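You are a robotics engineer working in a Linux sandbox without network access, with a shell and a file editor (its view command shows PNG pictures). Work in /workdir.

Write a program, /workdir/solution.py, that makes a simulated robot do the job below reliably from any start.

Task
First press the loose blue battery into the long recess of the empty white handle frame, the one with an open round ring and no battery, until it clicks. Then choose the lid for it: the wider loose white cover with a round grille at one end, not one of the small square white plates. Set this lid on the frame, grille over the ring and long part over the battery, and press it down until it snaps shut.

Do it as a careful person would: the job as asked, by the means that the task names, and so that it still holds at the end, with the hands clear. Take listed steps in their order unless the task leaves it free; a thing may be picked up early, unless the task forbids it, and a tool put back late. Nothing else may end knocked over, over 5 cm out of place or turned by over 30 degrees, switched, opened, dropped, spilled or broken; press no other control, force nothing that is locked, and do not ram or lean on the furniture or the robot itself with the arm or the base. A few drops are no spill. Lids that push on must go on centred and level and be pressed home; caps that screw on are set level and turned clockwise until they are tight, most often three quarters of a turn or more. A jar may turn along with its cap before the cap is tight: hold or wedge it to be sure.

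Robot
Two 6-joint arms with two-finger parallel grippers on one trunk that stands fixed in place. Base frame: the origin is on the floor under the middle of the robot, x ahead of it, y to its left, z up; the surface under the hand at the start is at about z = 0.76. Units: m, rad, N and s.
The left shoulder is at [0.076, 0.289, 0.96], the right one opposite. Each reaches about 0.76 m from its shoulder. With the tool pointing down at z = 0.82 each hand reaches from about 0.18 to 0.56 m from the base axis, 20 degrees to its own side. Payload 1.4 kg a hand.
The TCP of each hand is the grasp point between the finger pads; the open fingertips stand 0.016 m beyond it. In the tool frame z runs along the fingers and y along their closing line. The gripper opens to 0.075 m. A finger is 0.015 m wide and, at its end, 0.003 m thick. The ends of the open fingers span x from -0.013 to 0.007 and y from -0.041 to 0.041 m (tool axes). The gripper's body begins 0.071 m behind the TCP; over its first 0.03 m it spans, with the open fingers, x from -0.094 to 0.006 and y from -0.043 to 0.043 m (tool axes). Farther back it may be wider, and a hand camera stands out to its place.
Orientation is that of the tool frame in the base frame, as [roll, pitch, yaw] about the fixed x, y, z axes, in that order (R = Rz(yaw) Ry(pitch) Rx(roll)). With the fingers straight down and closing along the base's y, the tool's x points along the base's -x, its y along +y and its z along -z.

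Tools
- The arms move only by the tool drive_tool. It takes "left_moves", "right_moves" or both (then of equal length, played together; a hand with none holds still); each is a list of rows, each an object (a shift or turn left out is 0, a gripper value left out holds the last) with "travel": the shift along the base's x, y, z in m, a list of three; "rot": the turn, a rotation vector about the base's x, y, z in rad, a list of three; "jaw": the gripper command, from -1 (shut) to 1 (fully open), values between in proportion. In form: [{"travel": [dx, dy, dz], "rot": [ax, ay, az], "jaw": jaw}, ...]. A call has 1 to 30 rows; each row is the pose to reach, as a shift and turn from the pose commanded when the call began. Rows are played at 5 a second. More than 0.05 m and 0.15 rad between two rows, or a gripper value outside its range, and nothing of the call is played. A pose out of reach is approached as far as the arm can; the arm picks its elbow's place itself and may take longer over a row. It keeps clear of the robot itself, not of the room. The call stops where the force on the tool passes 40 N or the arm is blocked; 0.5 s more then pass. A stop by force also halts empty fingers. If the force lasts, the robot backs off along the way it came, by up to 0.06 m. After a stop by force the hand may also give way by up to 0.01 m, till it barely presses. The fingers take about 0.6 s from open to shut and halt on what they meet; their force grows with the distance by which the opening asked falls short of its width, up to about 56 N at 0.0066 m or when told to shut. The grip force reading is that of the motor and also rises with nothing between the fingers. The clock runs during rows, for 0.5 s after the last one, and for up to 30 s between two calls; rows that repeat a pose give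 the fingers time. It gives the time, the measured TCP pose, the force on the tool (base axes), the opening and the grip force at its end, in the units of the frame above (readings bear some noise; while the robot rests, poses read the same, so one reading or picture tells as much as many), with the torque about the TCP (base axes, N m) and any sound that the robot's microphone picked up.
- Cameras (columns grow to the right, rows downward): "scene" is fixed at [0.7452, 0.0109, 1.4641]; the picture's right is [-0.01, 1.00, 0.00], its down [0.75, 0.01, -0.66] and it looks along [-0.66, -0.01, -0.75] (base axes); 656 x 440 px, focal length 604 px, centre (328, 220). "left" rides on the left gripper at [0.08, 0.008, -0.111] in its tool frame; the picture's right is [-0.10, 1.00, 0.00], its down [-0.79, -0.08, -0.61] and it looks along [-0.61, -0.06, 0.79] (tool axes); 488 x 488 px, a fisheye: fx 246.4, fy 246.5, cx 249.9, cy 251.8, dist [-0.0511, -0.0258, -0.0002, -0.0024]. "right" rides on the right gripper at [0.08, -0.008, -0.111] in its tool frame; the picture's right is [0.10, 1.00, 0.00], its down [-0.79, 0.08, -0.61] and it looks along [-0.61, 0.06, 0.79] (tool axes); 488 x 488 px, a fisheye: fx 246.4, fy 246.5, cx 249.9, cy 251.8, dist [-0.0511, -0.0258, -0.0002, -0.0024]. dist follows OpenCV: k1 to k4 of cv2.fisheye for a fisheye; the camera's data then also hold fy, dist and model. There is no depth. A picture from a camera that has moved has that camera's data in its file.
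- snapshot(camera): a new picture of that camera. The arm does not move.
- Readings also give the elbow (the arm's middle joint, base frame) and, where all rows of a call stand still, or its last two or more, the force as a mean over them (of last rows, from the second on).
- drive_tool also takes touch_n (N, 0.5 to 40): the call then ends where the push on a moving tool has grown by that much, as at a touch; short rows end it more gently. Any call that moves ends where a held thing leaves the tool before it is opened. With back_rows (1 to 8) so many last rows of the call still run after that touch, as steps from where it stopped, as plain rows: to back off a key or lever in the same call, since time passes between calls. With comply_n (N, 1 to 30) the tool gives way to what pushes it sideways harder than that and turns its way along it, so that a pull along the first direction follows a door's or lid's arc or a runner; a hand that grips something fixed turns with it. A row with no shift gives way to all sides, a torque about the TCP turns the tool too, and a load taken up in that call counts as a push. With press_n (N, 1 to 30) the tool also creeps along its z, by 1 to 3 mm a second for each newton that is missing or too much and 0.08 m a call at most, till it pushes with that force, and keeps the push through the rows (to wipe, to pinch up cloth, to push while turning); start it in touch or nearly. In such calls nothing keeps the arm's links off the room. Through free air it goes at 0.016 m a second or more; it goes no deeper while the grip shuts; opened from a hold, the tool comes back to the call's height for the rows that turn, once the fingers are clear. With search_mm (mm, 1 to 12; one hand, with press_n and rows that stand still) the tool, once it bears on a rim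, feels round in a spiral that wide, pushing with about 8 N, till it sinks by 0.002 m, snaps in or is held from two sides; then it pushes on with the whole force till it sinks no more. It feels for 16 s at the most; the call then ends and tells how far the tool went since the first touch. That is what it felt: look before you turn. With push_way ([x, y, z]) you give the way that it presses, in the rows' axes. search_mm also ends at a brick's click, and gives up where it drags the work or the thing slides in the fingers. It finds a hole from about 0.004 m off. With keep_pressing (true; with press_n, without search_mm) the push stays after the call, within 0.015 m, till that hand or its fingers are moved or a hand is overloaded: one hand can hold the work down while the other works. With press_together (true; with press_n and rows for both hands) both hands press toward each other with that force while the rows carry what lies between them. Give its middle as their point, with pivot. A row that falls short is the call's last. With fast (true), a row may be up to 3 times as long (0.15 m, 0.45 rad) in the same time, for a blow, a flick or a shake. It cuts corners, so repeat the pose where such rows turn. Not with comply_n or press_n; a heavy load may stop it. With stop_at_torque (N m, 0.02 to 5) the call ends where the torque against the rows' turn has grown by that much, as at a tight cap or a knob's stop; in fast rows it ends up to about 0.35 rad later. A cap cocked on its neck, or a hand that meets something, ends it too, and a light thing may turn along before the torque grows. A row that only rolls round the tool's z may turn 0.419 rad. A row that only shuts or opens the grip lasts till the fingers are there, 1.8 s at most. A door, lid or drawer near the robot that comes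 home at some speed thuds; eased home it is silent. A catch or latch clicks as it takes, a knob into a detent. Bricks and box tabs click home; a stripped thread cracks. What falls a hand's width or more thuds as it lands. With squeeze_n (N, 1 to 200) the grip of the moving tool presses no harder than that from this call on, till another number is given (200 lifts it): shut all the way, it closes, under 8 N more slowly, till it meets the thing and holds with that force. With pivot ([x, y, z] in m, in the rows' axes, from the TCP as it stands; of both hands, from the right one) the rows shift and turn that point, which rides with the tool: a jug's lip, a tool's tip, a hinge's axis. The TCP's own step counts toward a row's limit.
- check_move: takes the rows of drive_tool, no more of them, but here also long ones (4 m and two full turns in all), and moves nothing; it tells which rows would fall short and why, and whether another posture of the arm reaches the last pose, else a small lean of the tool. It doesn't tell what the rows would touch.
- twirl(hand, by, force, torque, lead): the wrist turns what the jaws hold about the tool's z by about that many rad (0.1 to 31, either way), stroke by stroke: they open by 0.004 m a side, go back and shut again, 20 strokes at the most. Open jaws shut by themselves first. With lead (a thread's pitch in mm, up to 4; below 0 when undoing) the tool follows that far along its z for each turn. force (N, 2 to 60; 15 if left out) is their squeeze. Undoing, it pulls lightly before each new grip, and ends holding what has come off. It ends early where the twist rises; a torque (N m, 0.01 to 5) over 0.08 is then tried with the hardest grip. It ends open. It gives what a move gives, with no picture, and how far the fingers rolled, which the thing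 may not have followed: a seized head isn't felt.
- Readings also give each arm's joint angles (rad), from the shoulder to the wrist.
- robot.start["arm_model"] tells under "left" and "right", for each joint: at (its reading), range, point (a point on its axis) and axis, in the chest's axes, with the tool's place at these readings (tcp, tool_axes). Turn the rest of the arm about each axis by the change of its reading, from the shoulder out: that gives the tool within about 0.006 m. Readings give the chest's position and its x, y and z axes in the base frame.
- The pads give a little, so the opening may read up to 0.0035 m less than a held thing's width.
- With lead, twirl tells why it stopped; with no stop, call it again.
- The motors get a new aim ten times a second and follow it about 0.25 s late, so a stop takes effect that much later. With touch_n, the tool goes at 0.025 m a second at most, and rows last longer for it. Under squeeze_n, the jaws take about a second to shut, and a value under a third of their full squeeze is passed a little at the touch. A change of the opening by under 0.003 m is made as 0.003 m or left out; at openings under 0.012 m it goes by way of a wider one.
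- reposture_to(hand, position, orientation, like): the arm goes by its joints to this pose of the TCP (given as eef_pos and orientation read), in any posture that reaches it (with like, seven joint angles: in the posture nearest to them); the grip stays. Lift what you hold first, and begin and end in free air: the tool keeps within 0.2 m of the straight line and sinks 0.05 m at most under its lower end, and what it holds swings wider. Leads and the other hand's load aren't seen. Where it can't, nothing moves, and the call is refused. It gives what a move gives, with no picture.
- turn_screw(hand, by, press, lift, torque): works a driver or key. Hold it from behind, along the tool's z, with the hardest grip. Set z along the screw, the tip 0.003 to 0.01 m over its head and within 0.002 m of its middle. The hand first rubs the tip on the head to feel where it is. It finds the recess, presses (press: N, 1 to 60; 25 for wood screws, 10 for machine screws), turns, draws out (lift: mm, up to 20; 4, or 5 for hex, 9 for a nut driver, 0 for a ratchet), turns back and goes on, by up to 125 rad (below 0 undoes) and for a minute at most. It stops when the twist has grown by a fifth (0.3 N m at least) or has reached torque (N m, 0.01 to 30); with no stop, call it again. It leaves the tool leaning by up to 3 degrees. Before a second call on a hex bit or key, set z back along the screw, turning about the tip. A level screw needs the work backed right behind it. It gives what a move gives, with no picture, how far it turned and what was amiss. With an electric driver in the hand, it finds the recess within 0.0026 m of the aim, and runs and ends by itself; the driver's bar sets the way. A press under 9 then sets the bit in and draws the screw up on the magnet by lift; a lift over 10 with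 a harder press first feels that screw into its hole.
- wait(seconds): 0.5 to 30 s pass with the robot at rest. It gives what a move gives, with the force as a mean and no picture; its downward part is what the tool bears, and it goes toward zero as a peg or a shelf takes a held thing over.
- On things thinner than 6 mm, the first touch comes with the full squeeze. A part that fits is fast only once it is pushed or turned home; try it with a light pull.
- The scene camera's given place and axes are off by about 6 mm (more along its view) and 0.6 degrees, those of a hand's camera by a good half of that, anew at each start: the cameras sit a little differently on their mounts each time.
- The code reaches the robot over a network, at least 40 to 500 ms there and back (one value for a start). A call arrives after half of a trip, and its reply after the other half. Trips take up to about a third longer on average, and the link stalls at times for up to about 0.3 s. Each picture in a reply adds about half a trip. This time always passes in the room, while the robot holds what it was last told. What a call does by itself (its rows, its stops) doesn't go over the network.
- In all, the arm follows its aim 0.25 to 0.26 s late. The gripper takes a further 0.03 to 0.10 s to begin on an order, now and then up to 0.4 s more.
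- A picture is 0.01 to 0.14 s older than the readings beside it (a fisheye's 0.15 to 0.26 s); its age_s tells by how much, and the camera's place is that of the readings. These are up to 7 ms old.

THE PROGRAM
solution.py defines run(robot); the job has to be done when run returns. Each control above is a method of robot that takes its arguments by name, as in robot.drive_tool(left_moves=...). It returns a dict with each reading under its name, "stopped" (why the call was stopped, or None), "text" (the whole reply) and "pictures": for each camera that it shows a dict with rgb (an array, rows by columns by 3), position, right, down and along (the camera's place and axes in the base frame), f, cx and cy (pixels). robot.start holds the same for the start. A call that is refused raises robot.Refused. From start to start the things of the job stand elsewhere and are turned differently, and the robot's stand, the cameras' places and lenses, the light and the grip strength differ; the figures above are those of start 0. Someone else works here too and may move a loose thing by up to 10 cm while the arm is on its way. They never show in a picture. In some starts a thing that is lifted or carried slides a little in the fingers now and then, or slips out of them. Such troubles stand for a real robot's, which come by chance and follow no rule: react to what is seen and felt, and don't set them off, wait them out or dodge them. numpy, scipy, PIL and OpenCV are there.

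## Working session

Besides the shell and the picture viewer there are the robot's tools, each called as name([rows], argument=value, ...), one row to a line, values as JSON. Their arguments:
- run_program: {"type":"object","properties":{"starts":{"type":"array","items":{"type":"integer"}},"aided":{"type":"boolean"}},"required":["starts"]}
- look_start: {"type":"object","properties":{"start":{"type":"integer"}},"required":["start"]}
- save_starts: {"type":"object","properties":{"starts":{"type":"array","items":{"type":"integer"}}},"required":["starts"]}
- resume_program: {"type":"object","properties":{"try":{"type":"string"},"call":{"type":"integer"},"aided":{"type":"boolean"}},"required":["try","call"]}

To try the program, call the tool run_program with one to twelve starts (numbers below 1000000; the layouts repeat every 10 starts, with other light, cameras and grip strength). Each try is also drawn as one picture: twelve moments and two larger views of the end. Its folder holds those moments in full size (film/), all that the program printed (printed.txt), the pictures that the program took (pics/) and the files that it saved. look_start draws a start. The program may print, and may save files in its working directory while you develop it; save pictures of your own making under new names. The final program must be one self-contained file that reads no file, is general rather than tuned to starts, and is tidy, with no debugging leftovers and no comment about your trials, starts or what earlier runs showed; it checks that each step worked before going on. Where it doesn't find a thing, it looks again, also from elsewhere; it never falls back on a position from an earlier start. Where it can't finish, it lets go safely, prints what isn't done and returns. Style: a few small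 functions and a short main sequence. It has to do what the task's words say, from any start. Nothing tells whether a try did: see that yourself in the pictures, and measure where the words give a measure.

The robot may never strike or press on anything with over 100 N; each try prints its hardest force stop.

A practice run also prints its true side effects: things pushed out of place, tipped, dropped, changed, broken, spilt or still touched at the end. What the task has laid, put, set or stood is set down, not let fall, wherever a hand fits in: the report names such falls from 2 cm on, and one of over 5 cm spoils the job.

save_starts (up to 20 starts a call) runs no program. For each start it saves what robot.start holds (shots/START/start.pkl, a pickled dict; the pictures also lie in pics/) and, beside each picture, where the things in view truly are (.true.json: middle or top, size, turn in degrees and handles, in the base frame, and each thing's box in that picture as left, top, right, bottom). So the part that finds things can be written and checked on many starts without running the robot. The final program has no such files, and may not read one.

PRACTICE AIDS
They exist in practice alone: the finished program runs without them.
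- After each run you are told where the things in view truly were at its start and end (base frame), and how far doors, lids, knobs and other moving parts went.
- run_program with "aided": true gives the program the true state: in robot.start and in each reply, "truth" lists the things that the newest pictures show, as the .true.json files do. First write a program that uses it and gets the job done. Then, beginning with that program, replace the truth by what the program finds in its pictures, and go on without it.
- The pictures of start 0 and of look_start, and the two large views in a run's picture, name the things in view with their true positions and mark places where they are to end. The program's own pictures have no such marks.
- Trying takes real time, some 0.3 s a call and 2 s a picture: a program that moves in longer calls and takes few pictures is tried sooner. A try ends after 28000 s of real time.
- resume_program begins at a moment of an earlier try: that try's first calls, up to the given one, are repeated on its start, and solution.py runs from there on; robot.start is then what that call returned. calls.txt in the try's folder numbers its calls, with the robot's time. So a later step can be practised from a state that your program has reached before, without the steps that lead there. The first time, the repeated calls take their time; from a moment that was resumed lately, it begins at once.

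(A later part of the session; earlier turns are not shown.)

run_program(starts=[65,66,67,68,69,70,71,72,73,74,75,76], aided=true)

```text
start 65: the program ran to its end; ended at 664 s after 338 calls; force stops 0; side effects: cell s1 tipped; picture: runs/072_start65/film.png
truly, at the start (base frame, m): handle frame middle [0.332, 0.045, 0.771], turned -13.0 degrees; rear shell middle [0.387, -0.15, 0.779], turned 90.0 degrees; battery cell middle [0.335, 0.22, 0.769], turned 90.0 degrees; fan button middle [0.352, 0.055, 0.768], slid to -0.0 (shut 0.0, open 0.001); fan rotor middle [0.588, -0.372, 0.793], turned to 0.0 degrees (shut 0.0, open 360.0); motor housing middle [0.588, -0.372, 0.773], turned -135.0 degrees; screw tray middle [0.619, 0.078, 0.773], turned 94.0 degrees; screw tray middle [0.638, 0.165, 0.773], turned 96.0 degrees; vane wheel middle [0.438, 0.52, 0.783], turned to 0.0 degrees (shut 0.0, open 360.0)
truly, at the end (base frame, m): handle frame middle [0.299, 0.221, 0.771], turned 88.0 degrees; battery cell middle [0.33, 0.22, 0.778], turned 76.0 degrees; rear shell middle [0.387, -0.15, 0.779], turned 90.0 degrees; motor plug middle [0.535, -0.329, 0.763], turned -130.0 degrees; motor lead middle [0.556, -0.342, 0.775]; fan rotor middle [0.588, -0.372, 0.793], turned to 0.0 degrees (shut 0.0, open 360.0); air speed tester middle [0.496, 0.558, 0.778], turned 90.0 degrees; motor housing middle [0.588, -0.372, 0.773], turned -135.0 degrees; driver bit middle [0.623, 0.365, 0.778], turned to 0.0 degrees (shut 0.0, open 360.0); cooling plate middle [0.669, -0.401, 0.762], turned 82.0 degrees
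truly, parts that move: fan button slides from 0 (shut) to 1 (open) mm: -0 at the start, -0 to -0 on the way, -0 at the end; fan rotor turns from 0 (shut) to 360 (open) degrees: 0 at the start, 0 to 0 on the way, 0 at the end; vane wheel turns from 0 (shut) to 360 (open) degrees: 0 at the start, 0 to 0 on the way, 0 at the end; driver bit turns from 0 (shut) to 360 (open) degrees: 0 at the start, 0 to 0 on the way, 0 at the end; fan rotor turns from 0 (shut) to 360 (open) degrees: 0 at the start, 0 to 0 on the way, 0 at the end; fan rotor turns from 0 (shut) to 360 (open) degrees: 0 at the start, 0 to 0 on the way, 0 at the end; driver lever turns from 0 (shut) to 7 (open) degrees: -0 at the start, -0 to -0 on the way, -0 at the end
pare
OK survey
Trouble: the battery didn't click.
Trouble: the hand didn't get to the battery.
Trouble: what the right hand sees doesn't fit its readings.
Trouble: the hand didn't get to the battery.
Trouble: the frame isn't seen.
Trouble: what the right hand sees doesn't fit its readings.
Trouble: the battery isn't seen in the hand.
Trouble: the left arm was stopped: stopped in row 5 (left hand): the held thing left the tool; the commanded pose is now the measured one.
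Trouble: the hand didn't get to the battery.
Trouble: what the left hand sees doesn't fit its readings.
NOT DONE fit_battery

start 66: the program ran to its end; ended at 278 s after 143 calls; force stops 0; side effects: none; picture: runs/072_start66/film.png
truly, at the start (base frame, m): handle frame middle [0.339, -0.023, 0.771], turned -20.0 degrees; rear shell middle [0.437, -0.25, 0.779], turned 90.0 degrees; battery cell middle [0.385, 0.12, 0.769], turned 90.0 degrees; screw tray middle [0.669, -0.022, 0.773], turned 94.0 degrees; fan rotor middle [0.638, -0.472, 0.793], turned to 0.0 degrees (shut 0.0, open 360.0)
truly, at the end (base frame, m): handle frame middle [0.34, -0.02, 0.771], turned -19.0 degrees; cell charger plug middle [0.488, 0.61, 0.83], turned 90.0 degrees; air speed tester middle [0.547, 0.458, 0.778], turned 90.0 degrees; rear shell middle [0.34, -0.019, 0.784], turned -19.0 degrees; fan rotor middle [0.638, -0.472, 0.793], turned to 0.0 degrees (shut 0.0, open 360.0); cell charger cord middle [0.534, 0.65, 0.769]; motor housing middle [0.638, -0.472, 0.773], turned -135.0 degrees; driver bit middle [0.673, 0.265, 0.778], turned to 0.0 degrees (shut 0.0, open 360.0)
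truly, parts that move: fan rotor turns from 0 (shut) to 360 (open) degrees: 0 at the start, 0 to 0 on the way, 0 at the end; vane wheel turns from 0 (shut) to 360 (open) degrees: 0 at the start, 0 to 0 on the way, 0 at the end; driver bit turns from 0 (shut) to 360 (open) degrees: 0 at the start, 0 to 0 on the way, 0 at the end; fan button slides from 0 (shut) to 1 (open) mm: -0 at the start, -0 to -0 on the way, -0 at the end; fan rotor turns from 0 (shut) to 360 (open) degrees: 0 at the start, 0 to 0 on the way, 0 at the end; fan rotor turns from 0 (shut) to 360 (open) degrees: 0 at the start, 0 to 0 on the way, 0 at the end
OK prepare
OK survey
OK fit_battery
OK fit_lid
OK put_back

start 67: the program ran to its end; ended at 713 s after 386 calls; force stops 0; side effects: none; picture: runs/072_start67/film.png
truly, at the start (base frame, m): handle frame middle [0.261, -0.029, 0.771], turned -165.0 degrees; rear shell middle [0.387, -0.25, 0.779], turned 90.0 degrees; battery cell middle [0.335, 0.12, 0.769], turned 90.0 degrees; screw tray middle [0.619, -0.022, 0.773], turned 94.0 degrees; screw tray middle [0.638, 0.065, 0.773], turned 96.0 degrees; driver bit middle [0.623, 0.265, 0.778], turned to 0.0 degrees (shut 0.0, open 360.0); vane wheel middle [0.438, 0.42, 0.783], turned to 0.0 degrees (shut 0.0, open 360.0); fan rotor middle [0.588, -0.472, 0.793], turned to 0.0 degrees (shut 0.0, open 360.0); motor housing middle [0.588, -0.472, 0.773], turned -135.0 degrees
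truly, at the end (base frame, m): handle frame middle [0.262, -0.022, 0.771], turned -163.0 degrees; vane wheel middle [0.438, 0.42, 0.783], turned to 0.0 degrees (shut 0.0, open 360.0); air speed tester middle [0.497, 0.458, 0.778], turned 90.0 degrees; cell charger plug middle [0.438, 0.61, 0.83], turned 90.0 degrees; rear shell middle [0.262, -0.023, 0.784], turned -164.0 degrees; fan rotor middle [0.588, -0.472, 0.793], turned to 0.0 degrees (shut 0.0, open 360.0); motor housing middle [0.588, -0.472, 0.773], turned -135.0 degrees; cell charger cord middle [0.484, 0.65, 0.769]
truly, parts that move: driver bit turns from 0 (shut) to 360 (open) degrees: 0 at the start, 0 to 0 on the way, 0 at the end; vane wheel turns from 0 (shut) to 360 (open) degrees: 0 at the start, 0 to 0 on the way, 0 at the end; fan rotor turns from 0 (shut) to 360 (open) degrees: 0 at the start, 0 to 0 on the way, 0 at the end; fan button slides from 0 (shut) to 1 (open) mm: -0 at the start, -0 to -0 on the way, -0 at the end; fan rotor turns from 0 (shut) to 360 (open) degrees: 0 at the start, 0 to 0 on the way, 0 at the end; fan rotor turns from 0 (shut) to 360 (open) degrees: 0 at the start, 0 to 0 on the way, 0 at the end; driver lever turns from 0 (shut) to 7 (open) degrees: -0 at the start, -0 to -0 on the way, -0 at the end
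OK prepare
OK survey
Trouble: the right arm was stopped: stopped in row 14 (right hand): the held thing left the tool; the commanded pose is now the measured one.
Trouble: the battery didn't click.
Trouble: what the left hand sees doesn't fit its readings.
Trouble: what the left hand sees doesn't fit its readings.
OK fit_battery
OK fit_lid
OK put_back

start 68: the program ran to its end; ended at 229 s after 136 calls; force stops 0; side effects: none; picture: runs/072_start68/film.png
truly, at the start (base frame, m): handle frame middle [0.363, 0.073, 0.771], turned 64.0 degrees; rear shell middle [0.437, -0.15, 0.779], turned 90.0 degrees; battery cell middle [0.385, 0.22, 0.769], turned 90.0 degrees; motor lead middle [0.605, -0.342, 0.775]; screw tray middle [0.669, 0.078, 0.773], turned 94.0 degrees
truly, at the end (base frame, m): handle frame middle [0.36, 0.072, 0.771], turned 64.0 degrees; rear shell middle [0.358, 0.073, 0.784], turned 64.0 degrees; motor lead middle [0.605, -0.342, 0.775]; fan rotor middle [0.638, -0.372, 0.793], turned to 0.0 degrees (shut 0.0, open 360.0); air speed tester middle [0.547, 0.558, 0.778], turned 90.0 degrees; motor housing middle [0.638, -0.372, 0.773], turned -135.0 degrees; cell charger plug middle [0.488, 0.71, 0.83], turned 90.0 degrees; driver bit middle [0.673, 0.365, 0.778], turned to 0.0 degrees (shut 0.0, open 360.0)
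truly, parts that move: vane wheel turns from 0 (shut) to 360 (open) degrees: 0 at the start, 0 to 0 on the way, 0 at the end; fan rotor turns from 0 (shut) to 360 (open) degrees: 0 at the start, 0 to 0 on the way, 0 at the end; fan rotor turns from 0 (shut) to 360 (open) degrees: 0 at the start, 0 to 0 on the way, 0 at the end; fan rotor turns from 0 (shut) to 360 (open) degrees: 0 at the start, 0 to 0 on the way, 0 at the end; driver bit turns from 0 (shut) to 360 (open) degrees: 0 at the start, 0 to 0 on the way, 0 at the end; fan button slides from 0 (shut) to 1 (open) mm: -0 at the start, -0 to -0 on the way, -0 at the end
OK prepare
OK survey
OK fit_battery
OK fit_lid
OK put_back

start 69: the program ran to its end; ended at 249 s after 135 calls; force stops 0; side effects: none; picture: runs/072_start69/film.png
truly, at the start (base frame, m): handle frame middle [0.328, -0.012, 0.771], turned 27.0 degrees; rear shell middle [0.387, -0.2, 0.779], turned 90.0 degrees; battery cell middle [0.335, 0.17, 0.769], turned 90.0 degrees; screw tray middle [0.619, 0.028, 0.773], turned 94.0 degrees; screw tray middle [0.638, 0.115, 0.773], turned 96.0 degrees; motor lead middle [0.555, -0.392, 0.775]; vane wheel middle [0.438, 0.47, 0.783], turned to 0.0 degrees (shut 0.0, open 360.0); driver bit middle [0.623, 0.315, 0.778], turned to 0.0 degrees (shut 0.0, open 360.0); fan rotor middle [0.588, -0.422, 0.793], turned to 0.0 degrees (shut 0.0, open 360.0)
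truly, at the end (base frame, m): handle frame middle [0.328, -0.01, 0.771], turned 28.0 degrees; motor plug middle [0.535, -0.379, 0.763], turned -130.0 degrees; air speed tester middle [0.497, 0.508, 0.778], turned 90.0 degrees; motor lead middle [0.555, -0.392, 0.775]; fan rotor middle [0.588, -0.422, 0.793], turned to 0.0 degrees (shut 0.0, open 360.0); motor housing middle [0.588, -0.422, 0.773], turned -135.0 degrees; rear shell middle [0.328, -0.009, 0.784], turned 28.0 degrees; driver bit middle [0.623, 0.315, 0.778], turned to 0.0 degrees (shut 0.0, open 360.0); cell charger cord middle [0.484, 0.7, 0.769]
truly, parts that move: vane wheel turns from 0 (shut) to 360 (open) degrees: 0 at the start, 0 to 0 on the way, 0 at the end; driver bit turns from 0 (shut) to 360 (open) degrees: 0 at the start, 0 to 0 on the way, 0 at the end; fan rotor turns from 0 (shut) to 360 (open) degrees: 0 at the start, 0 to 0 on the way, 0 at the end; fan rotor turns from 0 (shut) to 360 (open) degrees: 0 at the start, 0 to 0 on the way, 0 at the end; fan rotor turns from 0 (shut) to 360 (open) degrees: 0 at the start, 0 to 0 on the way, 0 at the end; fan button slides from 0 (shut) to 1 (open) mm: -0 at the start, -0 to -0 on the way, -0 at the end
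OK prepare
OK survey
OK fit_battery
OK fit_lid
OK put_back

start 70: the program ran to its end; ended at 282 s after 155 calls; force stops 0; side effects: none; picture: runs/072_start70/film.png
truly, at the start (base frame, m): handle frame middle [0.338, -0.043, 0.771], turned -103.0 degrees; rear shell middle [0.387, -0.2, 0.779], turned 90.0 degrees; battery cell middle [0.335, 0.17, 0.769], turned 90.0 degrees; fan rotor middle [0.588, -0.422, 0.793], turned to 0.0 degrees (shut 0.0, open 360.0); motor housing middle [0.588, -0.422, 0.773], turned -135.0 degrees; screw tray middle [0.619, 0.028, 0.773], turned 94.0 degrees; fan rotor middle [0.745, -0.123, 0.793], turned to 0.0 degrees (shut 0.0, open 360.0); screw tray middle [0.638, 0.115, 0.773], turned 96.0 degrees
truly, at the end (base frame, m): handle frame middle [0.342, -0.039, 0.771], turned -100.0 degrees; motor lead middle [0.555, -0.392, 0.775]; air speed tester middle [0.497, 0.508, 0.778], turned 90.0 degrees; fan rotor middle [0.588, -0.422, 0.793], turned to 0.0 degrees (shut 0.0, open 360.0); fan button middle [0.353, -0.058, 0.769], slid to -0.0 (shut 0.0, open 0.001); motor housing middle [0.588, -0.422, 0.773], turned -135.0 degrees; rear shell middle [0.343, -0.039, 0.784], turned -100.0 degrees; driver bit middle [0.623, 0.315, 0.778], turned to 0.0 degrees (shut 0.0, open 360.0); cooling plate lead middle [0.637, -0.43, 0.764]; cooling plate middle [0.669, -0.451, 0.762], turned 82.0 degrees
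truly, parts that move: fan rotor turns from 0 (shut) to 360 (open) degrees: 0 at the start, 0 to 0 on the way, 0 at the end; fan rotor turns from 0 (shut) to 360 (open) degrees: 0 at the start, 0 to 0 on the way, 0 at the end; vane wheel turns from 0 (shut) to 360 (open) degrees: 0 at the start, 0 to 0 on the way, 0 at the end; driver bit turns from 0 (shut) to 360 (open) degrees: 0 at the start, 0 to 0 on the way, 0 at the end; fan rotor turns from 0 (shut) to 360 (open) degrees: 0 at the start, 0 to 0 on the way, 0 at the end; driver lever turns from 0 (shut) to 7 (open) degrees: -0 at the start, -0 to -0 on the way, -0 at the end; fan button slides from 0 (shut) to 1 (open) mm: -0 at the start, -0 to -0 on the way, -0 at the end
OK prepare
OK survey
OK fit_battery
OK fit_lid
OK put_back

start 71: the program ran to its end; ended at 583 s after 289 calls; force stops 0; side effects: none; picture: runs/072_start71/film.png
truly, at the start (base frame, m): handle frame middle [0.275, 0.013, 0.771], turned -50.0 degrees; rear shell middle [0.437, -0.2, 0.779], turned 90.0 degrees; battery cell middle [0.385, 0.17, 0.769], turned 90.0 degrees; screw tray middle [0.669, 0.028, 0.773], turned 94.0 degrees; screw tray middle [0.688, 0.115, 0.773], turned 96.0 degrees; vane wheel middle [0.488, 0.47, 0.783], turned to 0.0 degrees (shut 0.0, open 360.0)
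truly, at the end (base frame, m): handle frame middle [0.282, 0.026, 0.771], turned -47.0 degrees; rear shell middle [0.283, 0.027, 0.784], turned -47.0 degrees; air speed tester middle [0.547, 0.508, 0.778], turned 90.0 degrees; fan rotor middle [0.638, -0.422, 0.793], turned to 0.0 degrees (shut 0.0, open 360.0); motor housing middle [0.638, -0.422, 0.773], turned -135.0 degrees; cell charger plug middle [0.488, 0.66, 0.83], turned 90.0 degrees
truly, parts that move: vane wheel turns from 0 (shut) to 360 (open) degrees: 0 at the start, 0 to 0 on the way, 0 at the end; fan rotor turns from 0 (shut) to 360 (open) degrees: 0 at the start, 0 to 0 on the way, 0 at the end; fan rotor turns from 0 (shut) to 360 (open) degrees: 0 at the start, 0 to 0 on the way, 0 at the end; fan rotor turns from 0 (shut) to 360 (open) degrees: 0 at the start, 0 to 0 on the way, 0 at the end; fan button slides from 0 (shut) to 1 (open) mm: -0 at the start, -0 to -0 on the way, -0 at the end; driver bit turns from 0 (shut) to 360 (open) degrees: 0 at the start, 0 to 0 on the way, 0 at the end; driver lever turns from 0 (shut) to 7 (open) degrees: -0 at the start, -0 to -0 on the way, -0 at the end
OK prepare
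OK survey
OK fit_battery
Trouble: the lid isn't seen on the frame.
Trouble: the lid isn't seen on the frame.
OK fit_lid
OK put_back

start 72: the program ran to its end; ended at 391 s after 239 calls; force stops 0; side effects: none; picture: runs/072_start72/film.png
truly, at the start (base frame, m): handle frame middle [0.217, -0.07, 0.771], turned 9.0 degrees; battery cell middle [0.335, 0.22, 0.769], turned 90.0 degrees; rear shell middle [0.387, -0.15, 0.779], turned 90.0 degrees; screw tray middle [0.619, 0.078, 0.773], turned 94.0 degrees; screw tray middle [0.638, 0.165, 0.773], turned 96.0 degrees; motor lead middle [0.555, -0.342, 0.775]; fan rotor middle [0.588, -0.372, 0.793], turned to 0.0 degrees (shut 0.0, open 360.0); vane wheel middle [0.438, 0.52, 0.783], turned to 0.0 degrees (shut 0.0, open 360.0); motor housing middle [0.588, -0.372, 0.773], turned -135.0 degrees
truly, at the end (base frame, m): handle frame middle [0.218, -0.07, 0.771], turned 9.0 degrees; vane wheel middle [0.438, 0.52, 0.783], turned to 0.0 degrees (shut 0.0, open 360.0); motor lead middle [0.555, -0.342, 0.775]; rear shell middle [0.218, -0.069, 0.784], turned 9.0 degrees; air speed tester middle [0.497, 0.558, 0.778], turned 90.0 degrees; fan rotor middle [0.588, -0.372, 0.793], turned to 0.0 degrees (shut 0.0, open 360.0); motor housing middle [0.588, -0.372, 0.773], turned -135.0 degrees; driver bit middle [0.623, 0.365, 0.778], turned to 0.0 degrees (shut 0.0, open 360.0)
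truly, parts that move: fan rotor turns from 0 (shut) to 360 (open) degrees: 0 at the start, 0 to 0 on the way, 0 at the end; vane wheel turns from 0 (shut) to 360 (open) degrees: 0 at the start, 0 to 0 on the way, 0 at the end; driver bit turns from 0 (shut) to 360 (open) degrees: 0 at the start, 0 to 0 on the way, 0 at the end; fan rotor turns from 0 (shut) to 360 (open) degrees: 0 at the start, 0 to 0 on the way, 0 at the end; fan rotor turns from 0 (shut) to 360 (open) degrees: 0 at the start, 0 to 0 on the way, 0 at the end; driver lever turns from 0 (shut) to 7 (open) degrees: -0 at the start, -0 to -0 on the way, -0 at the end; fan button slides from 0 (shut) to 1 (open) mm: -0 at the start, -0 to -0 on the way, -0 at the end
OK prepare
OK survey
OK fit_battery
Trouble: the lid isn't seen on the frame.
OK fit_lid
OK put_back

start 73: the program ran to its end; ended at 178 s after 103 calls; force stops 0; side effects: none; picture: runs/072_start73/film.png
truly, at the start (base frame, m): handle frame middle [0.369, 0.003, 0.771], turned 90.0 degrees; rear shell middle [0.387, -0.2, 0.779], turned 90.0 degrees; battery cell middle [0.335, 0.17, 0.769], turned 90.0 degrees; screw tray middle [0.619, 0.028, 0.773], turned 94.0 degrees; screw tray middle [0.638, 0.115, 0.773], turned 96.0 degrees; vane wheel middle [0.438, 0.47, 0.783], turned to 0.0 degrees (shut 0.0, open 360.0)
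truly, at the end (base frame, m): handle frame middle [0.349, -0.009, 0.771], turned 96.0 degrees; motor plug middle [0.535, -0.379, 0.763], turned -130.0 degrees; air speed tester middle [0.497, 0.508, 0.778], turned 90.0 degrees; motor lead middle [0.555, -0.392, 0.775]; rear shell middle [0.347, -0.01, 0.784], turned 96.0 degrees; fan rotor middle [0.588, -0.422, 0.793], turned to 0.0 degrees (shut 0.0, open 360.0); motor housing middle [0.588, -0.422, 0.773], turned -135.0 degrees; fan button middle [0.333, 0.006, 0.769], slid to -0.0 (shut 0.0, open 0.001); driver bit middle [0.623, 0.315, 0.778], turned to 0.0 degrees (shut 0.0, open 360.0); cell charger cord middle [0.484, 0.7, 0.769]
truly, parts that move: vane wheel turns from 0 (shut) to 360 (open) degrees: 0 at the start, 0 to 0 on the way, 0 at the end; fan rotor turns from 0 (shut) to 360 (open) degrees: 0 at the start, 0 to 0 on the way, 0 at the end; driver bit turns from 0 (shut) to 360 (open) degrees: 0 at the start, 0 to 0 on the way, 0 at the end; fan rotor turns from 0 (shut) to 360 (open) degrees: 0 at the start, 0 to 0 on the way, 0 at the end; fan rotor turns from 0 (shut) to 360 (open) degrees: 0 at the start, 0 to 0 on the way, 0 at the end; driver lever turns from 0 (shut) to 7 (open) degrees: -0 at the start, -0 to -0 on the way, -0 at the end; fan button slides from 0 (shut) to 1 (open) mm: -0 at the start, -0 to -0 on the way, -0 at the end
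OK prepare
OK survey
OK fit_battery
OK fit_lid
OK put_back

start 74: the program ran to its end; ended at 293 s after 158 calls; force stops 0; side effects: none; picture: runs/072_start74/film.png
truly, at the start (base frame, m): handle frame middle [0.255, 0.049, 0.771], turned 83.0 degrees; battery cell middle [0.335, 0.17, 0.769], turned 90.0 degrees; rear shell middle [0.387, -0.2, 0.779], turned 90.0 degrees; screw tray middle [0.619, 0.028, 0.773], turned 94.0 degrees; screw tray middle [0.638, 0.115, 0.773], turned 96.0 degrees; vane wheel middle [0.438, 0.47, 0.783], turned to 0.0 degrees (shut 0.0, open 360.0); driver bit middle [0.623, 0.315, 0.778], turned to 0.0 degrees (shut 0.0, open 360.0)
truly, at the end (base frame, m): handle frame middle [0.26, 0.061, 0.771], turned 81.0 degrees; motor plug middle [0.535, -0.379, 0.763], turned -130.0 degrees; motor lead middle [0.555, -0.392, 0.775]; rear shell middle [0.259, 0.062, 0.784], turned 81.0 degrees; air speed tester middle [0.497, 0.508, 0.778], turned 90.0 degrees; fan rotor middle [0.588, -0.422, 0.793], turned to 0.0 degrees (shut 0.0, open 360.0); motor housing middle [0.588, -0.422, 0.773], turned -135.0 degrees; cell charger plug middle [0.438, 0.66, 0.83], turned 90.0 degrees; driver bit middle [0.623, 0.315, 0.778], turned to 0.0 degrees (shut 0.0, open 360.0); cooling plate middle [0.669, -0.451, 0.762], turned 82.0 degrees; cell charger cord middle [0.484, 0.7, 0.769]
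truly, parts that move: vane wheel turns from 0 (shut) to 360 (open) degrees: 0 at the start, 0 to 0 on the way, 0 at the end; driver bit turns from 0 (shut) to 360 (open) degrees: 0 at the start, 0 to 0 on the way, 0 at the end; fan rotor turns from 0 (shut) to 360 (open) degrees: 0 at the start, 0 to 0 on the way, 0 at the end; fan rotor turns from 0 (shut) to 360 (open) degrees: 0 at the start, 0 to 0 on the way, 0 at the end; fan rotor turns from 0 (shut) to 360 (open) degrees: 0 at the start, 0 to 0 on the way, 0 at the end; driver lever turns from 0 (shut) to 7 (open) degrees: -0 at the start, -0 to -0 on the way, -0 at the end; fan button slides from 0 (shut) to 1 (open) mm: -0 at the start, -0 to -0 on the way, -0 at the end
OK prepare
OK survey
OK fit_battery
OK fit_lid
OK put_back

start 75: the program ran to its end; ended at 270 s after 140 calls; force stops 0; side effects: none; picture: runs/072_start75/film.png
truly, at the start (base frame, m): handle frame middle [0.333, 0.045, 0.771], turned -13.0 degrees; battery cell middle [0.335, 0.22, 0.769], turned 90.0 degrees; rear shell middle [0.387, -0.15, 0.779], turned 90.0 degrees; screw tray middle [0.619, 0.078, 0.773], turned 94.0 degrees; screw tray middle [0.638, 0.165, 0.773], turned 96.0 degrees; driver bit middle [0.623, 0.365, 0.778], turned to 0.0 degrees (shut 0.0, open 360.0); vane wheel middle [0.438, 0.52, 0.783], turned to 0.0 degrees (shut 0.0, open 360.0); air speed tester middle [0.497, 0.558, 0.778], turned 90.0 degrees
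truly, at the end (base frame, m): handle frame middle [0.331, 0.047, 0.771], turned -9.0 degrees; vane wheel middle [0.438, 0.52, 0.783], turned to 0.0 degrees (shut 0.0, open 360.0); rear shell middle [0.331, 0.049, 0.784], turned -9.0 degrees; air speed tester middle [0.497, 0.558, 0.778], turned 90.0 degrees; fan rotor middle [0.588, -0.372, 0.793], turned to 0.0 degrees (shut 0.0, open 360.0); motor housing middle [0.588, -0.372, 0.773], turned -135.0 degrees; driver bit middle [0.623, 0.365, 0.778], turned to 0.0 degrees (shut 0.0, open 360.0); screw tray middle [0.638, 0.165, 0.773], turned 96.0 degrees; cooling plate middle [0.669, -0.401, 0.762], turned 82.0 degrees
truly, parts that move: driver bit turns from 0 (shut) to 360 (open) degrees: 0 at the start, 0 to 0 on the way, 0 at the end; vane wheel turns from 0 (shut) to 360 (open) degrees: 0 at the start, 0 to 0 on the way, 0 at the end; fan rotor turns from 0 (shut) to 360 (open) degrees: 0 at the start, 0 to 0 on the way, 0 at the end; fan rotor turns from 0 (shut) to 360 (open) degrees: 0 at the start, 0 to 0 on the way, 0 at the end; fan rotor turns from 0 (shut) to 360 (open) degrees: 0 at the start, 0 to 0 on the way, 0 at the end; fan button slides from 0 (shut) to 1 (open) mm: -0 at the start, -0 to -0 on the way, -0 at the end
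OK prepare
OK survey
OK fit_battery
OK fit_lid
OK put_back

start 76: the program ran to its end; ended at 234 s after 138 calls; force stops 0; side effects: none; picture: runs/072_start76/film.png
truly, at the start (base frame, m): handle frame middle [0.339, -0.023, 0.771], turned -20.0 degrees; rear shell middle [0.437, -0.25, 0.779], turned 90.0 degrees; battery cell middle [0.385, 0.12, 0.769], turned 90.0 degrees; screw tray middle [0.669, -0.022, 0.773], turned 94.0 degrees; vane wheel middle [0.488, 0.42, 0.783], turned to 0.0 degrees (shut 0.0, open 360.0); screw tray middle [0.688, 0.065, 0.773], turned 96.0 degrees; fan rotor middle [0.638, -0.472, 0.793], turned to 0.0 degrees (shut 0.0, open 360.0)
truly, at the end (base frame, m): handle frame middle [0.342, -0.021, 0.771], turned -19.0 degrees; cell charger plug middle [0.488, 0.61, 0.83], turned 90.0 degrees; air speed tester middle [0.547, 0.458, 0.778], turned 90.0 degrees; rear shell middle [0.342, -0.019, 0.784], turned -19.0 degrees; cell charger cord middle [0.534, 0.65, 0.769]; fan rotor middle [0.638, -0.472, 0.793], turned to 0.0 degrees (shut 0.0, open 360.0); motor housing middle [0.638, -0.472, 0.773], turned -135.0 degrees; driver bit middle [0.673, 0.265, 0.778], turned to 0.0 degrees (shut 0.0, open 360.0)
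truly, parts that move: vane wheel turns from 0 (shut) to 360 (open) degrees: 0 at the start, 0 to 0 on the way, 0 at the end; fan rotor turns from 0 (shut) to 360 (open) degrees: 0 at the start, 0 to 0 on the way, 0 at the end; fan button slides from 0 (shut) to 1 (open) mm: -0 at the start, -0 to -0 on the way, -0 at the end; fan rotor turns from 0 (shut) to 360 (open) degrees: 0 at the start, 0 to 0 on the way, 0 at the end; fan rotor turns from 0 (shut) to 360 (open) degrees: 0 at the start, 0 to 0 on the way, 0 at the end; driver bit turns from 0 (shut) to 360 (open) degrees: 0 at the start, 0 to 0 on the way, 0 at the end
OK prepare
OK survey
OK fit_battery
OK fit_lid
OK put_back
```

```bash
cd /workdir; ls; ls dev; cat dev/c4_steps.py
```

```text
__pycache__
dev
pics
runs
shots
solution.py
start0
a.npy
base.py
c0_head.py
c1_geom.py
c2_parts.py
c3_arm.py
c4_steps.py
c5_run.py
crop.py
dbg.py
e1.py
e10.py
e11.py
e12.py
e13.py
e14.py
e15.py
e16.py
e17.py
e18.py
e19.py
e2.py
e20.py
e21.py
e22.py
e22a.py
e22b.py
e23.py
e24.py
e25.py
e26.py
e27.py
e28.py
e29.py
e3.py
e30.py
e31.py
e32.py
e33.py
e34.py
e35.py
e36.py
e4.py
e5.py
e6.py
e7.py
e8.py
e9.py
final.sh
final_v1.py
frame_fit.pkl
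hooks.py
kin.py
lib.py
lid_fit.pkl
m1.py
mk.sh
models.py
o.sh
old
plot.py
rep.sh
show.py
sum.sh
t1.py
t10.py
t11.py
t12.py
t13.py
t14.py
t15.py
t16.py
t17.py
t18.py
t19.py
t2.py
t20.py
t21.py
t22.py
t23.py
t24.py
t25.py
t26.py
t27.py
t28.py
t29.py
t3.py
t30.py
t31.py
t32.py
t33.py
t34.py
t35.py
t36.py
t4.py
t5.py
t6.py
t7.py
t8.py
t9.py
vis.py
x.py


# ---------------------------------------------------------------- finding the parts

def level(part, T):
    """The pose of a part that lies on the table where T has it."""
    flat = part.lying(0, 0, heading(T))
    return shift(*(apply(T, part.shape.middle) - apply(flat, part.shape.middle))[:2]) @ flat


def sight(arm, part, view=None, unsure=None):
    """Find a part on the table with a hand's camera, and correct the arm's readings so that it lies flat there."""
    view = view or arm.look()
    unsure = unsure if unsure is not None else doubt(15, 15, 0.5, 0.5) if part.blue else doubt(15, 15, 2, 2)
    seen, share = (None, 0) if part.at is None else track(view, part, part.at, unsure)
    other, other_share = detect(view, part) if share < 0.8 else (None, 0)
    if other_share > share + 0.1:
        seen = other
        if part.blue:   # either end may count as its head
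            flip = part.at is not None and other[:3, 0] @ part.at[:3, 0] < 0
            seen = fit(view, part, level(part, other @ spin(z=np.pi * flip)), unsure)[0]
    elif share < min(part.least[0] - 0.05, 0.55):
        raise Trouble(f"the {part.name} isn't seen")
    print('     see', part.name, shares(), 'fix', fmt(gap(level(part, seen), seen)), '' if part.at is None else 'moved %s %.1f' % ((gap(part.at, level(part, seen))[:2] * 1000).round(1), gap(part.at, level(part, seen))[5] / DEG))  # DEV
    arm.correct(level(part, seen) @ inv(seen) @ view.T @ inv(arm.mount))
    part.at = level(part, seen)


def park(arm):
    """Take a hand up and out to its own side."""
    place = shift(0.27, 0.36 * arm.out, TABLE + 0.19) @ DOWN
    if norm(gap(arm.pose(), place)[:3]) > 0.04:
        up = shift(z=max(TABLE + 0.11 - arm.pose()[2, 3], 0)) @ arm.pose()
        arm.go(*[up] * int(arm.room(up) > 0), place, pace=40 * MM)


def peer(arm, part, x, y):
    """Whether a part is seen with the hand high above a spot on the table."""
    with suppress(Trouble):
        arm.go(shift(x, y, TABLE + 0.13) @ spin(y=-10 * DEG) @ DOWN, pace=40 * MM)
        sight(arm, part)
        return True
    return False


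def scout(arms, part):
    """Look for a part with each hand's camera from several places."""
    for (x, y), arm in product(((0.32, 0.08), (0.3, 0.25), (0.42, 0.06), (0.42, 0.24), (0.3, 0.38)), arms):
        seen = peer(arm, part, x, y * arm.out)
        park(arm)
        if seen:
            return
    raise Trouble(f"the {part.name} wasn't found")


def overview(arms):
    for arm in arms:
        park(arm)
    return View(arms[0].call("snapshot", camera="scene")["pictures"]["scene"])


def find(arms, *parts):
    """Find parts anywhere: with the fixed camera, else with the hands'."""
    view = overview(arms)
    for part in parts:
        seen, part.at = detect(view, part)[0], None
        if seen is None:
            scout(arms, part)
        else:   # from so far off, its direction is surer than its distance
            place, rest = apply(seen, part.shape.middle), apply(level(part, seen), part.shape.middle)
            ray = place - view.T[:3, 3]
            part.at = level(part, shift(*ray * (rest - place)[2] / ray[2]) @ seen)
        print('   find', part.name, detect.log[-3:], part.at[:2, 3].round(3)); detect.log.clear()  # DEV


def watch(arm, unsure=None):
    """See how the load sits in the hand and where the frame lies. Returns the load's pose on the frame."""
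    view, part, guess = arm.look(), arm.load, arm.pose() @ arm.held
    apart = view if part.blue else view.without(FRAME.shape, FRAME.at, 7)
    T, share = track(apart, part, guess, doubt(8, 8, 6, 6))
    if not part.blue:   # little of the lid shows: unless it has clearly slid, take it that it has only rolled on the pads
        rolled = [track(apart, part, arm.pose() @ held, doubt(1.5, 1.5, 0.7, 0.7, roll=5)) for held in (arm.held, arm.taken)]
        T, share = best(rolled + [(T, share - 0.3)])
    if share < 0.5:
        raise Trouble(f"the {part.name} isn't seen in the hand")
    arm.held = inv(arm.pose()) @ T
    sight(arm, FRAME, view.without(part.shape, T, 2), unsure)
    print('     rel', fmt(gap(np.eye(4), inv(FRAME.at) @ arm.pose() @ arm.held)), 'hand', fmt(gap(DOWN, inv(arm.held))))  # DEV
    return inv(FRAME.at) @ arm.pose() @ arm.held


# ---------------------------------------------------------------- picking up and putting down

Hold = namedtuple("Hold", "pose wide width force cost")


def hold(x, z, yaw, wide, width, force, lean=0, aside=0, cost=0):
    """A hand's pose on a part, its opening before and in the grip, and how poor a choice it is (mm, degrees, N)."""
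    T = shift(x * MM, 0, z * MM) @ spin(z=yaw * DEG) @ spin(y=-lean * DEG) @ DOWN @ shift(aside * MM, 0, -12.5 * MM)
    return Hold(T, wide * MM, width * MM, force, (cost + 0.4 * abs(lean)) * DEG)


BY_SIDES = [hold(-75, 7.5, yaw, 60, 35, 25, lean) for yaw in (0, 180) for lean in (0, 12)]
HOLDS = {
    BATTERY: [hold(0, 0, 180, 40, 17, 200, lean) for lean in (0, 8, 16, -8)],
    LID: [hold(0, 22.5, yaw, 75, 59, 20, lean, cost=0.3 * abs(abs(yaw) - 90))
          for yaw in (90, -90, 135, -135, 45, -45) for lean in (0, 8, 16)],
    FRAME: BY_SIDES + [hold(-38, 11.5, yaw, 52, 33, 20, -20, aside=2) for yaw in (90, -90)],
    LAID: [hold(0, 22.5, yaw, 75, 59, 25) for yaw in range(0, 360, 30)],
    FAN: BY_SIDES + [hold(0, 36, yaw, 75, 59, 25, cost=10) for yaw in range(0, 360, 30)]}
BY_TAIL = [hold(-112, 7, 180, 60, 35, 200, lean) for lean in (0, 8, 16)]


def plan(arms, holds, *routes, in_order=False):
    """The arm, hold and route with most room in the joints for moving a part."""
    options = []
    for (rank, route), arm, grip in product(enumerate(routes), arms, holds):
        poses = [T @ grip.pose for T in (shift(z=0.065) @ route[0], *route, shift(z=0.04) @ route[-1])]
        room = min(map(arm.room, poses))
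        if room > 7 * DEG:
            cost = rank * in_order + grip.cost + 20 * DEG * arm.misses[grip.pose.tobytes()] - room
            options.append((cost, arm, grip, route, poses))
    for cost, arm, grip, route, poses in sorted(options, key=lambda option: option[0]):
        if arm.can([shift(z=-8 * MM) @ T for T in poses]):
            print('   plan', arm.side, 'cost %.0f' % (cost / DEG), fmt(gap(DOWN, grip.pose)))  # DEV
            return arm, grip, route
    raise Trouble("no hand can make the move")


def pick(arm, part, grip):
    """Come down on a part in stages, following it if it isn't where it was, and grip it."""
    arm.misses[grip.pose.tobytes()] += 1
    arm.open(grip.wide)
    for patience in 1, 1.5, 2, 2.5:
        for height, bound in (0.065, 0.03), (0.028, 0.008), (0.0, 0.004):
            expected = part.at
            (arm.go if height > 0.05 else arm.steer)(shift(z=height) @ part.at @ grip.pose)
            try:
                sight(arm, part)
            except Trouble:
                if height > 0:   # at the last stage the fingers may hide too much of it
                    raise
            if norm(gap(expected, part.at) * [1, 1, 0, 0, 0, 0.05]) > patience * bound:
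                arm.slide([0, 0, 0.065 - height])
                break
        else:
            part.mark_home()
            arm.grip(0, grip.force)
            if abs(arm.opening() - grip.width) > 0.18 * grip.width:
                raise Trouble(f"the fingers didn't close on the {part.name}")
            arm.load, arm.held = part, inv(arm.pose()) @ part.at
            arm.taken = arm.held
            arm.misses[grip.pose.tobytes()] -= 0.8   # a little is left, so that repeated attempts vary
            return
    raise Trouble(f"the hand didn't get to the {part.name}")


def carry(arm, *poses, pace=20 * MM):
    """Take the load through these poses."""
    width = arm.opening()
    arm.go(*(T @ inv(arm.held) for T in poses), pace=pace)
    if arm.opening() < 0.6 * width:
        raise Trouble(f"the {arm.load.name} slipped out")


def put(arm, T):
    """Set the load down at a pose on the table, let go and rise."""
    carry(arm, shift(z=0.012) @ T)
    arm.steer(shift(z=-0.003) @ T @ inv(arm.held))
    release(arm)


def release(arm):
    arm.open()
    arm.go(arm.pose() @ shift(z=-0.05))


def bring(arm, place):
    """Steer the load to a pose on the frame, and see where it has got to."""
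    arm.steer(FRAME.at @ place @ inv(arm.held))
    return watch(arm, None if arm.load.blue else doubt(15, 0.4, 0.2, 2))   # the lid hides too much to judge height


def line_up(arm, place):
    for _ in range(3):
        off = gap(place, bring(arm, place))
        if abs(off[0]) < 2.5 * MM and abs(off[1]) < 2 * MM:
            return


# ---------------------------------------------------------------- the work place

def placed(middle, yaw):
    """The frame's pose with its middle at a place on the table."""
    return FRAME.lying(*middle[:2], yaw) @ shift(-FRAME.shape.middle[0])


def middle(T):
    return apply(T, FRAME.shape.middle)[:2]


def near(A, B, distance, angle):
    return norm(middle(A) - middle(B)) < distance and abs(gap(A, B)[5]) < angle * DEG


def workplace(arms):
    """The frame's pose, ring toward the robot, at which both hands reach all of it."""
    return placed(np.mean([apply(arm.stand, (0.35, 0, 0)) for arm in arms], 0), np.pi)


def move(arms, part, goal, bench):
    """Take the frame to a pose on the table. It is turned on the bench, in several goes if need be."""
    for _ in range(4):
        start, yaw = part.at, heading(part.at)
        unturned, half, turned = (placed(middle(bench), yaw + gap(start, goal)[5] * share) for share in (0, 0.5, 1))
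        nearer = placed((middle(start) + middle(bench)) / 2, yaw)
        routes = [start, unturned, turned, goal], [start, unturned, half], [start, unturned], [start, nearer]
        arm, grip, route = plan(arms, HOLDS[part], *routes, in_order=True)
        pick(arm, part, grip)
        carry(arm, *(shift(z=0.016) @ T for T in (part.at, *route[1:-1])))
        put(arm, route[-1])
        find(arms, part)
        if near(part.at, goal, 0.03, 15):
            return
    raise Trouble(f"the {part.name} didn't get to its place")


def to_workplace(arms, *others):
    """Find the parts and get the frame to the work place, or as near it as the others leave room."""
    find(arms, FRAME, *others)
    FRAME.mark_home()
    if not near(FRAME.at, workplace(arms), 0.06, 20):
        taken = np.concatenate([apply(part.at, part.shape.quads[:, 0])[:, :2] for part in others])
        places = [shift(x, y) @ workplace(arms) for x in (0, -0.03) for y in (0, 0.02, -0.02, 0.04, -0.04)]
        place = max(places, key=lambda T: min(norm(taken - middle(T), axis=1).min(), 0.1))
        move(arms, FRAME, place, place)
        find(arms, *others)


# ---------------------------------------------------------------- the battery

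def cell(x, z, dip=4.5):
    """A pose of the battery on the frame, in mm, with its end toward the frame's tail dipped."""
    return shift(x * MM, 0, z * MM) @ spin(y=-dip * DEG)


def take(arms, part, place, lift):
    """Pick a part up and bring it to a pose above the frame. Returns the arm that holds it."""
    starts = (part.at, part.at @ spin(z=np.pi))[:1 + part.blue]
    arm, grip, (part.at, _) = plan(arms, HOLDS[part], *([start, FRAME.at @ place] for start in starts))
    if part.blue and norm(apply(inv(FRAME.at), part.at[:3, 3])[:2] * [1, 3] + [0.085, 0]) < 0.04:
        grip = grip._replace(wide=0.022)   # it lies between the frame's walls
    pick(arm, part, grip)
    arm.steer(shift(z=lift) @ arm.pose())
    carry(arm, FRAME.at @ place @ inv(arm.held) @ shift(-0.04) @ arm.held, pace=30 * MM)   # not hiding the frame
    watch(arm)
    return arm


def lay_battery(arm):
    """Lower the battery into the recess tail end first, draw it against the wall there and let go."""
    bring(arm, cell(-82, 33))
    line_up(arm, cell(-82, 28))
    at = bring(arm, cell(-82, 21))
    for _ in range(3):
        before, x = FRAME.at, at[0, 3]
        at = bring(arm, cell(-90.5, 20))
        dragged = (inv(before) @ FRAME.at)[0, 3] < -1.5 * MM
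        if dragged and (at[0, 3] < -86 * MM or abs(at[0, 3] - x) < MM):
            break
    if at[2, 3] > 18.5 * MM:
        bring(arm, cell(at[0, 3] / MM - 1, 17.5, 3))
    for _ in range(4):
        arm.open(0.022)
        if arm.opening() > 0.0213:
            break
        arm.grip(0)   # the fingers are jammed between the frame's walls
        arm.steer(shift(z=0.003) @ arm.pose())
    arm.steer(shift(z=0.02) @ arm.pose())


def press_battery(arm):
    """Press on the battery's middle with the fingertips, harder and harder till it clicks."""
    arm.open(0.010)
    hand = pose((inv(FRAME.at) @ arm.pose())[:3, :3]) @ shift(-0.003, 0, -0.016)
    for height in 33, 27:
        arm.steer(FRAME.at @ cell(-87, height, 0) @ hand)
        sight(arm, FRAME)
    arm.steer(FRAME.at @ cell(-87, 20, 0) @ hand)
    for _ in range(10):
        if not Arm.snapped:
            arm.slide([0, 0, -0.006], pace=4 * MM, rest=2)
    arm.slide([0, 0, -0.008], pace=4 * MM, rest=2)
    arm.go(shift(z=0.04) @ arm.pose())


def fit_battery(arms):
    to_workplace(arms, BATTERY, LID)
    arm = take(arms, BATTERY, cell(-82, 42), 0.03)
    lay_battery(arm)
    press_battery(arm)
    if not Arm.snapped:
        raise Trouble("the battery didn't click")


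# ---------------------------------------------------------------- the lid

def over(x, z, dip=18):
    """A pose of the lid on the frame, in mm from its seat, with the grille's end dipped."""
    return shift(x * MM, 0, (SEAM + z) * MM) @ spin(y=dip * DEG)


def lay_lid(arm):
    """Lower the lid, grille first, beyond the ring, draw it back till its rim hooks the ring, level it and let go."""
    bring(arm, over(10, 27))
    line_up(arm, over(10, 21))
    bring(arm, over(10, 13))
    for place in over(10, 6), over(0, 6), over(-7, 5), over(-7, 1, 12), over(-7, -2, 6):
        arm.steer(FRAME.at @ place @ inv(arm.held))
    hooked = (inv(FRAME.at) @ arm.pose() @ arm.held)[0, 3] / MM   # a level lid would be drawn over the ring
    arm.steer(FRAME.at @ over(hooked + 1, -3, 2.5) @ inv(arm.held))
    FAN.at = FRAME.at
    release(arm)
    park(arm)


def pinch_lid(holder, pincher):
    """Lift the covered frame by its tail, lean it toward the other hand, and press the lid home between its fingers."""
    bench = workplace([holder, pincher])
    _, grip, _ = plan([holder], BY_TAIL, [FAN.at, bench])
    pincher.open(0.075)
    pick(holder, FAN, grip)
    raised = shift(z=0.042) @ bench
    leaning = raised @ shift(z=SEAM * MM) @ spin(x=45 * DEG) @ shift(z=-SEAM * MM)
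    carry(holder, shift(z=0.03) @ FAN.at, raised, leaning)
    across = shift(-0.047, 0, SEAM * MM) @ spin(x=-90 * DEG) @ spin(z=np.pi) @ DOWN
    T = holder.pose() @ holder.held @ shift(z=0.007)
    pincher.go(T @ across @ shift(z=-0.1), T @ across @ shift(z=-0.055))
    view = pincher.look()
    seen, share = best(fit(view, part, T @ shift(z=z * MM), doubt(15, 15, 3, 3))
                       for part in map(covered, (0, 3, 6, 9)) for z in range(-27, 28, 9))
    note('fit', view=view, part=FAN, T=seen, share=share)  # DEV
    print('     side', shares(), fmt(gap(shift(-0.047), inv(T) @ seen @ shift(-0.047))))  # DEV
    if share < 0.5:
        FAN.at = shift(y=0.12) @ bench   # the frame may have fallen: what is left has to go down beside it
        raise Trouble("the lid isn't seen on the frame")
    pincher.go(seen @ across @ shift(z=-0.04), seen @ across @ shift(z=-0.003), pace=15 * MM)
    pincher.grip(0)
    if not Arm.snapped:   # a lighter hold on the tail leaves the lid freer to sink
        holder.grip(0, 10)
        holder.grip(0)
    release(pincher)
    park(pincher)
    carry(holder, shift(z=0.03) @ bench)
    put(holder, bench)


def take_lid_off(arms):
    find(arms, LAID)
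    arm, grip, _ = plan(arms, HOLDS[LAID], [LAID.at, LID.home])
    pick(arm, LAID, grip)
    arm.load = LID
    set_aside(arm, back=True)


def fit_lid(arms):
    if LID.home is not None and not detect(overview(arms), FRAME)[1]:
        take_lid_off(arms)
    to_workplace(arms, LID)
    lay_lid(take(arms, LID, over(10, 35), 0.036))
    pinch_lid(*arms)
    if not Arm.snapped:
        raise Trouble("the lid didn't snap")


def put_back(arms):
    find(arms, FAN)
    if not near(FAN.at, FRAME.home, 0.03, 15):
        move(arms, FAN, FRAME.home, workplace(arms))


# ---------------------------------------------------------------- the job

def prepare(arms):
    """Take the hands aside and calibrate their cameras where nothing lies behind the fingertips."""
    for arm in arms:
        park(arm)
        for _ in range(3):
            if arm.calibrate():
                break
            print('     calibration again')  # DEV
            arm.slide([0.02, -0.03 * arm.out, 0])


def survey(arms):
    """Make both arms agree with the fixed camera on where the frame lies."""
    find(arms, FRAME)
    common, stands = FRAME.at, []
    for arm in arms:
        FRAME.at, (x, y) = common, middle(common)
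        peer(arm, FRAME, np.clip(x + 0.04, 0.29, 0.4), arm.out * max(arm.out * y, 0))
        stands.append(shift(*middle(common) - middle(FRAME.at)))
        park(arm)
    find(arms, FRAME)
    if not near(FRAME.at, common, 0.012, 6):
        raise Trouble("the frame has been moved")
    for arm, stand in zip(arms, stands):
        arm.stand = stand


def set_aside(arm, back):
    """Put the load down, back where it came from or right here."""
    part = arm.load
    place = here = level(part, arm.pose() @ arm.held)
    if back:
        place = part.home if part in (BATTERY, LID) else part.at
        carry(arm, shift(z=0.04) @ here, shift(z=0.04) @ place)
    put(arm, place)


def let_go(arms):
    """Set down whatever is held and take the hands away, the empty one first."""
    for arm in sorted(arms, key=lambda arm: arm.load is not None):
        for back in True, False:
            with suppress(Exception):
                if arm.load and arm.opening() > 0.008:
                    set_aside(arm, back)
        for step in release, park:
            with suppress(Exception):
                if arm.pose()[2, 3] < TABLE + 0.15:
                    step(arm)
        arm.correct(arm.stand @ arm.read())


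def achieve(arms, step):
    """Try a step till it has worked: till it ends well, or its snap has been heard."""
    Arm.snapped = False
    for _ in range(10):
        try:
            step(arms)
            return True
        except Exception as trouble:
            print(f"Trouble: {trouble}.")
            import traceback, sys; traceback.print_exc(file=sys.stdout) if not isinstance(trouble, Trouble) else None  # DEV
            let_go(arms)
            if Arm.snapped:
                return True
    return False
```

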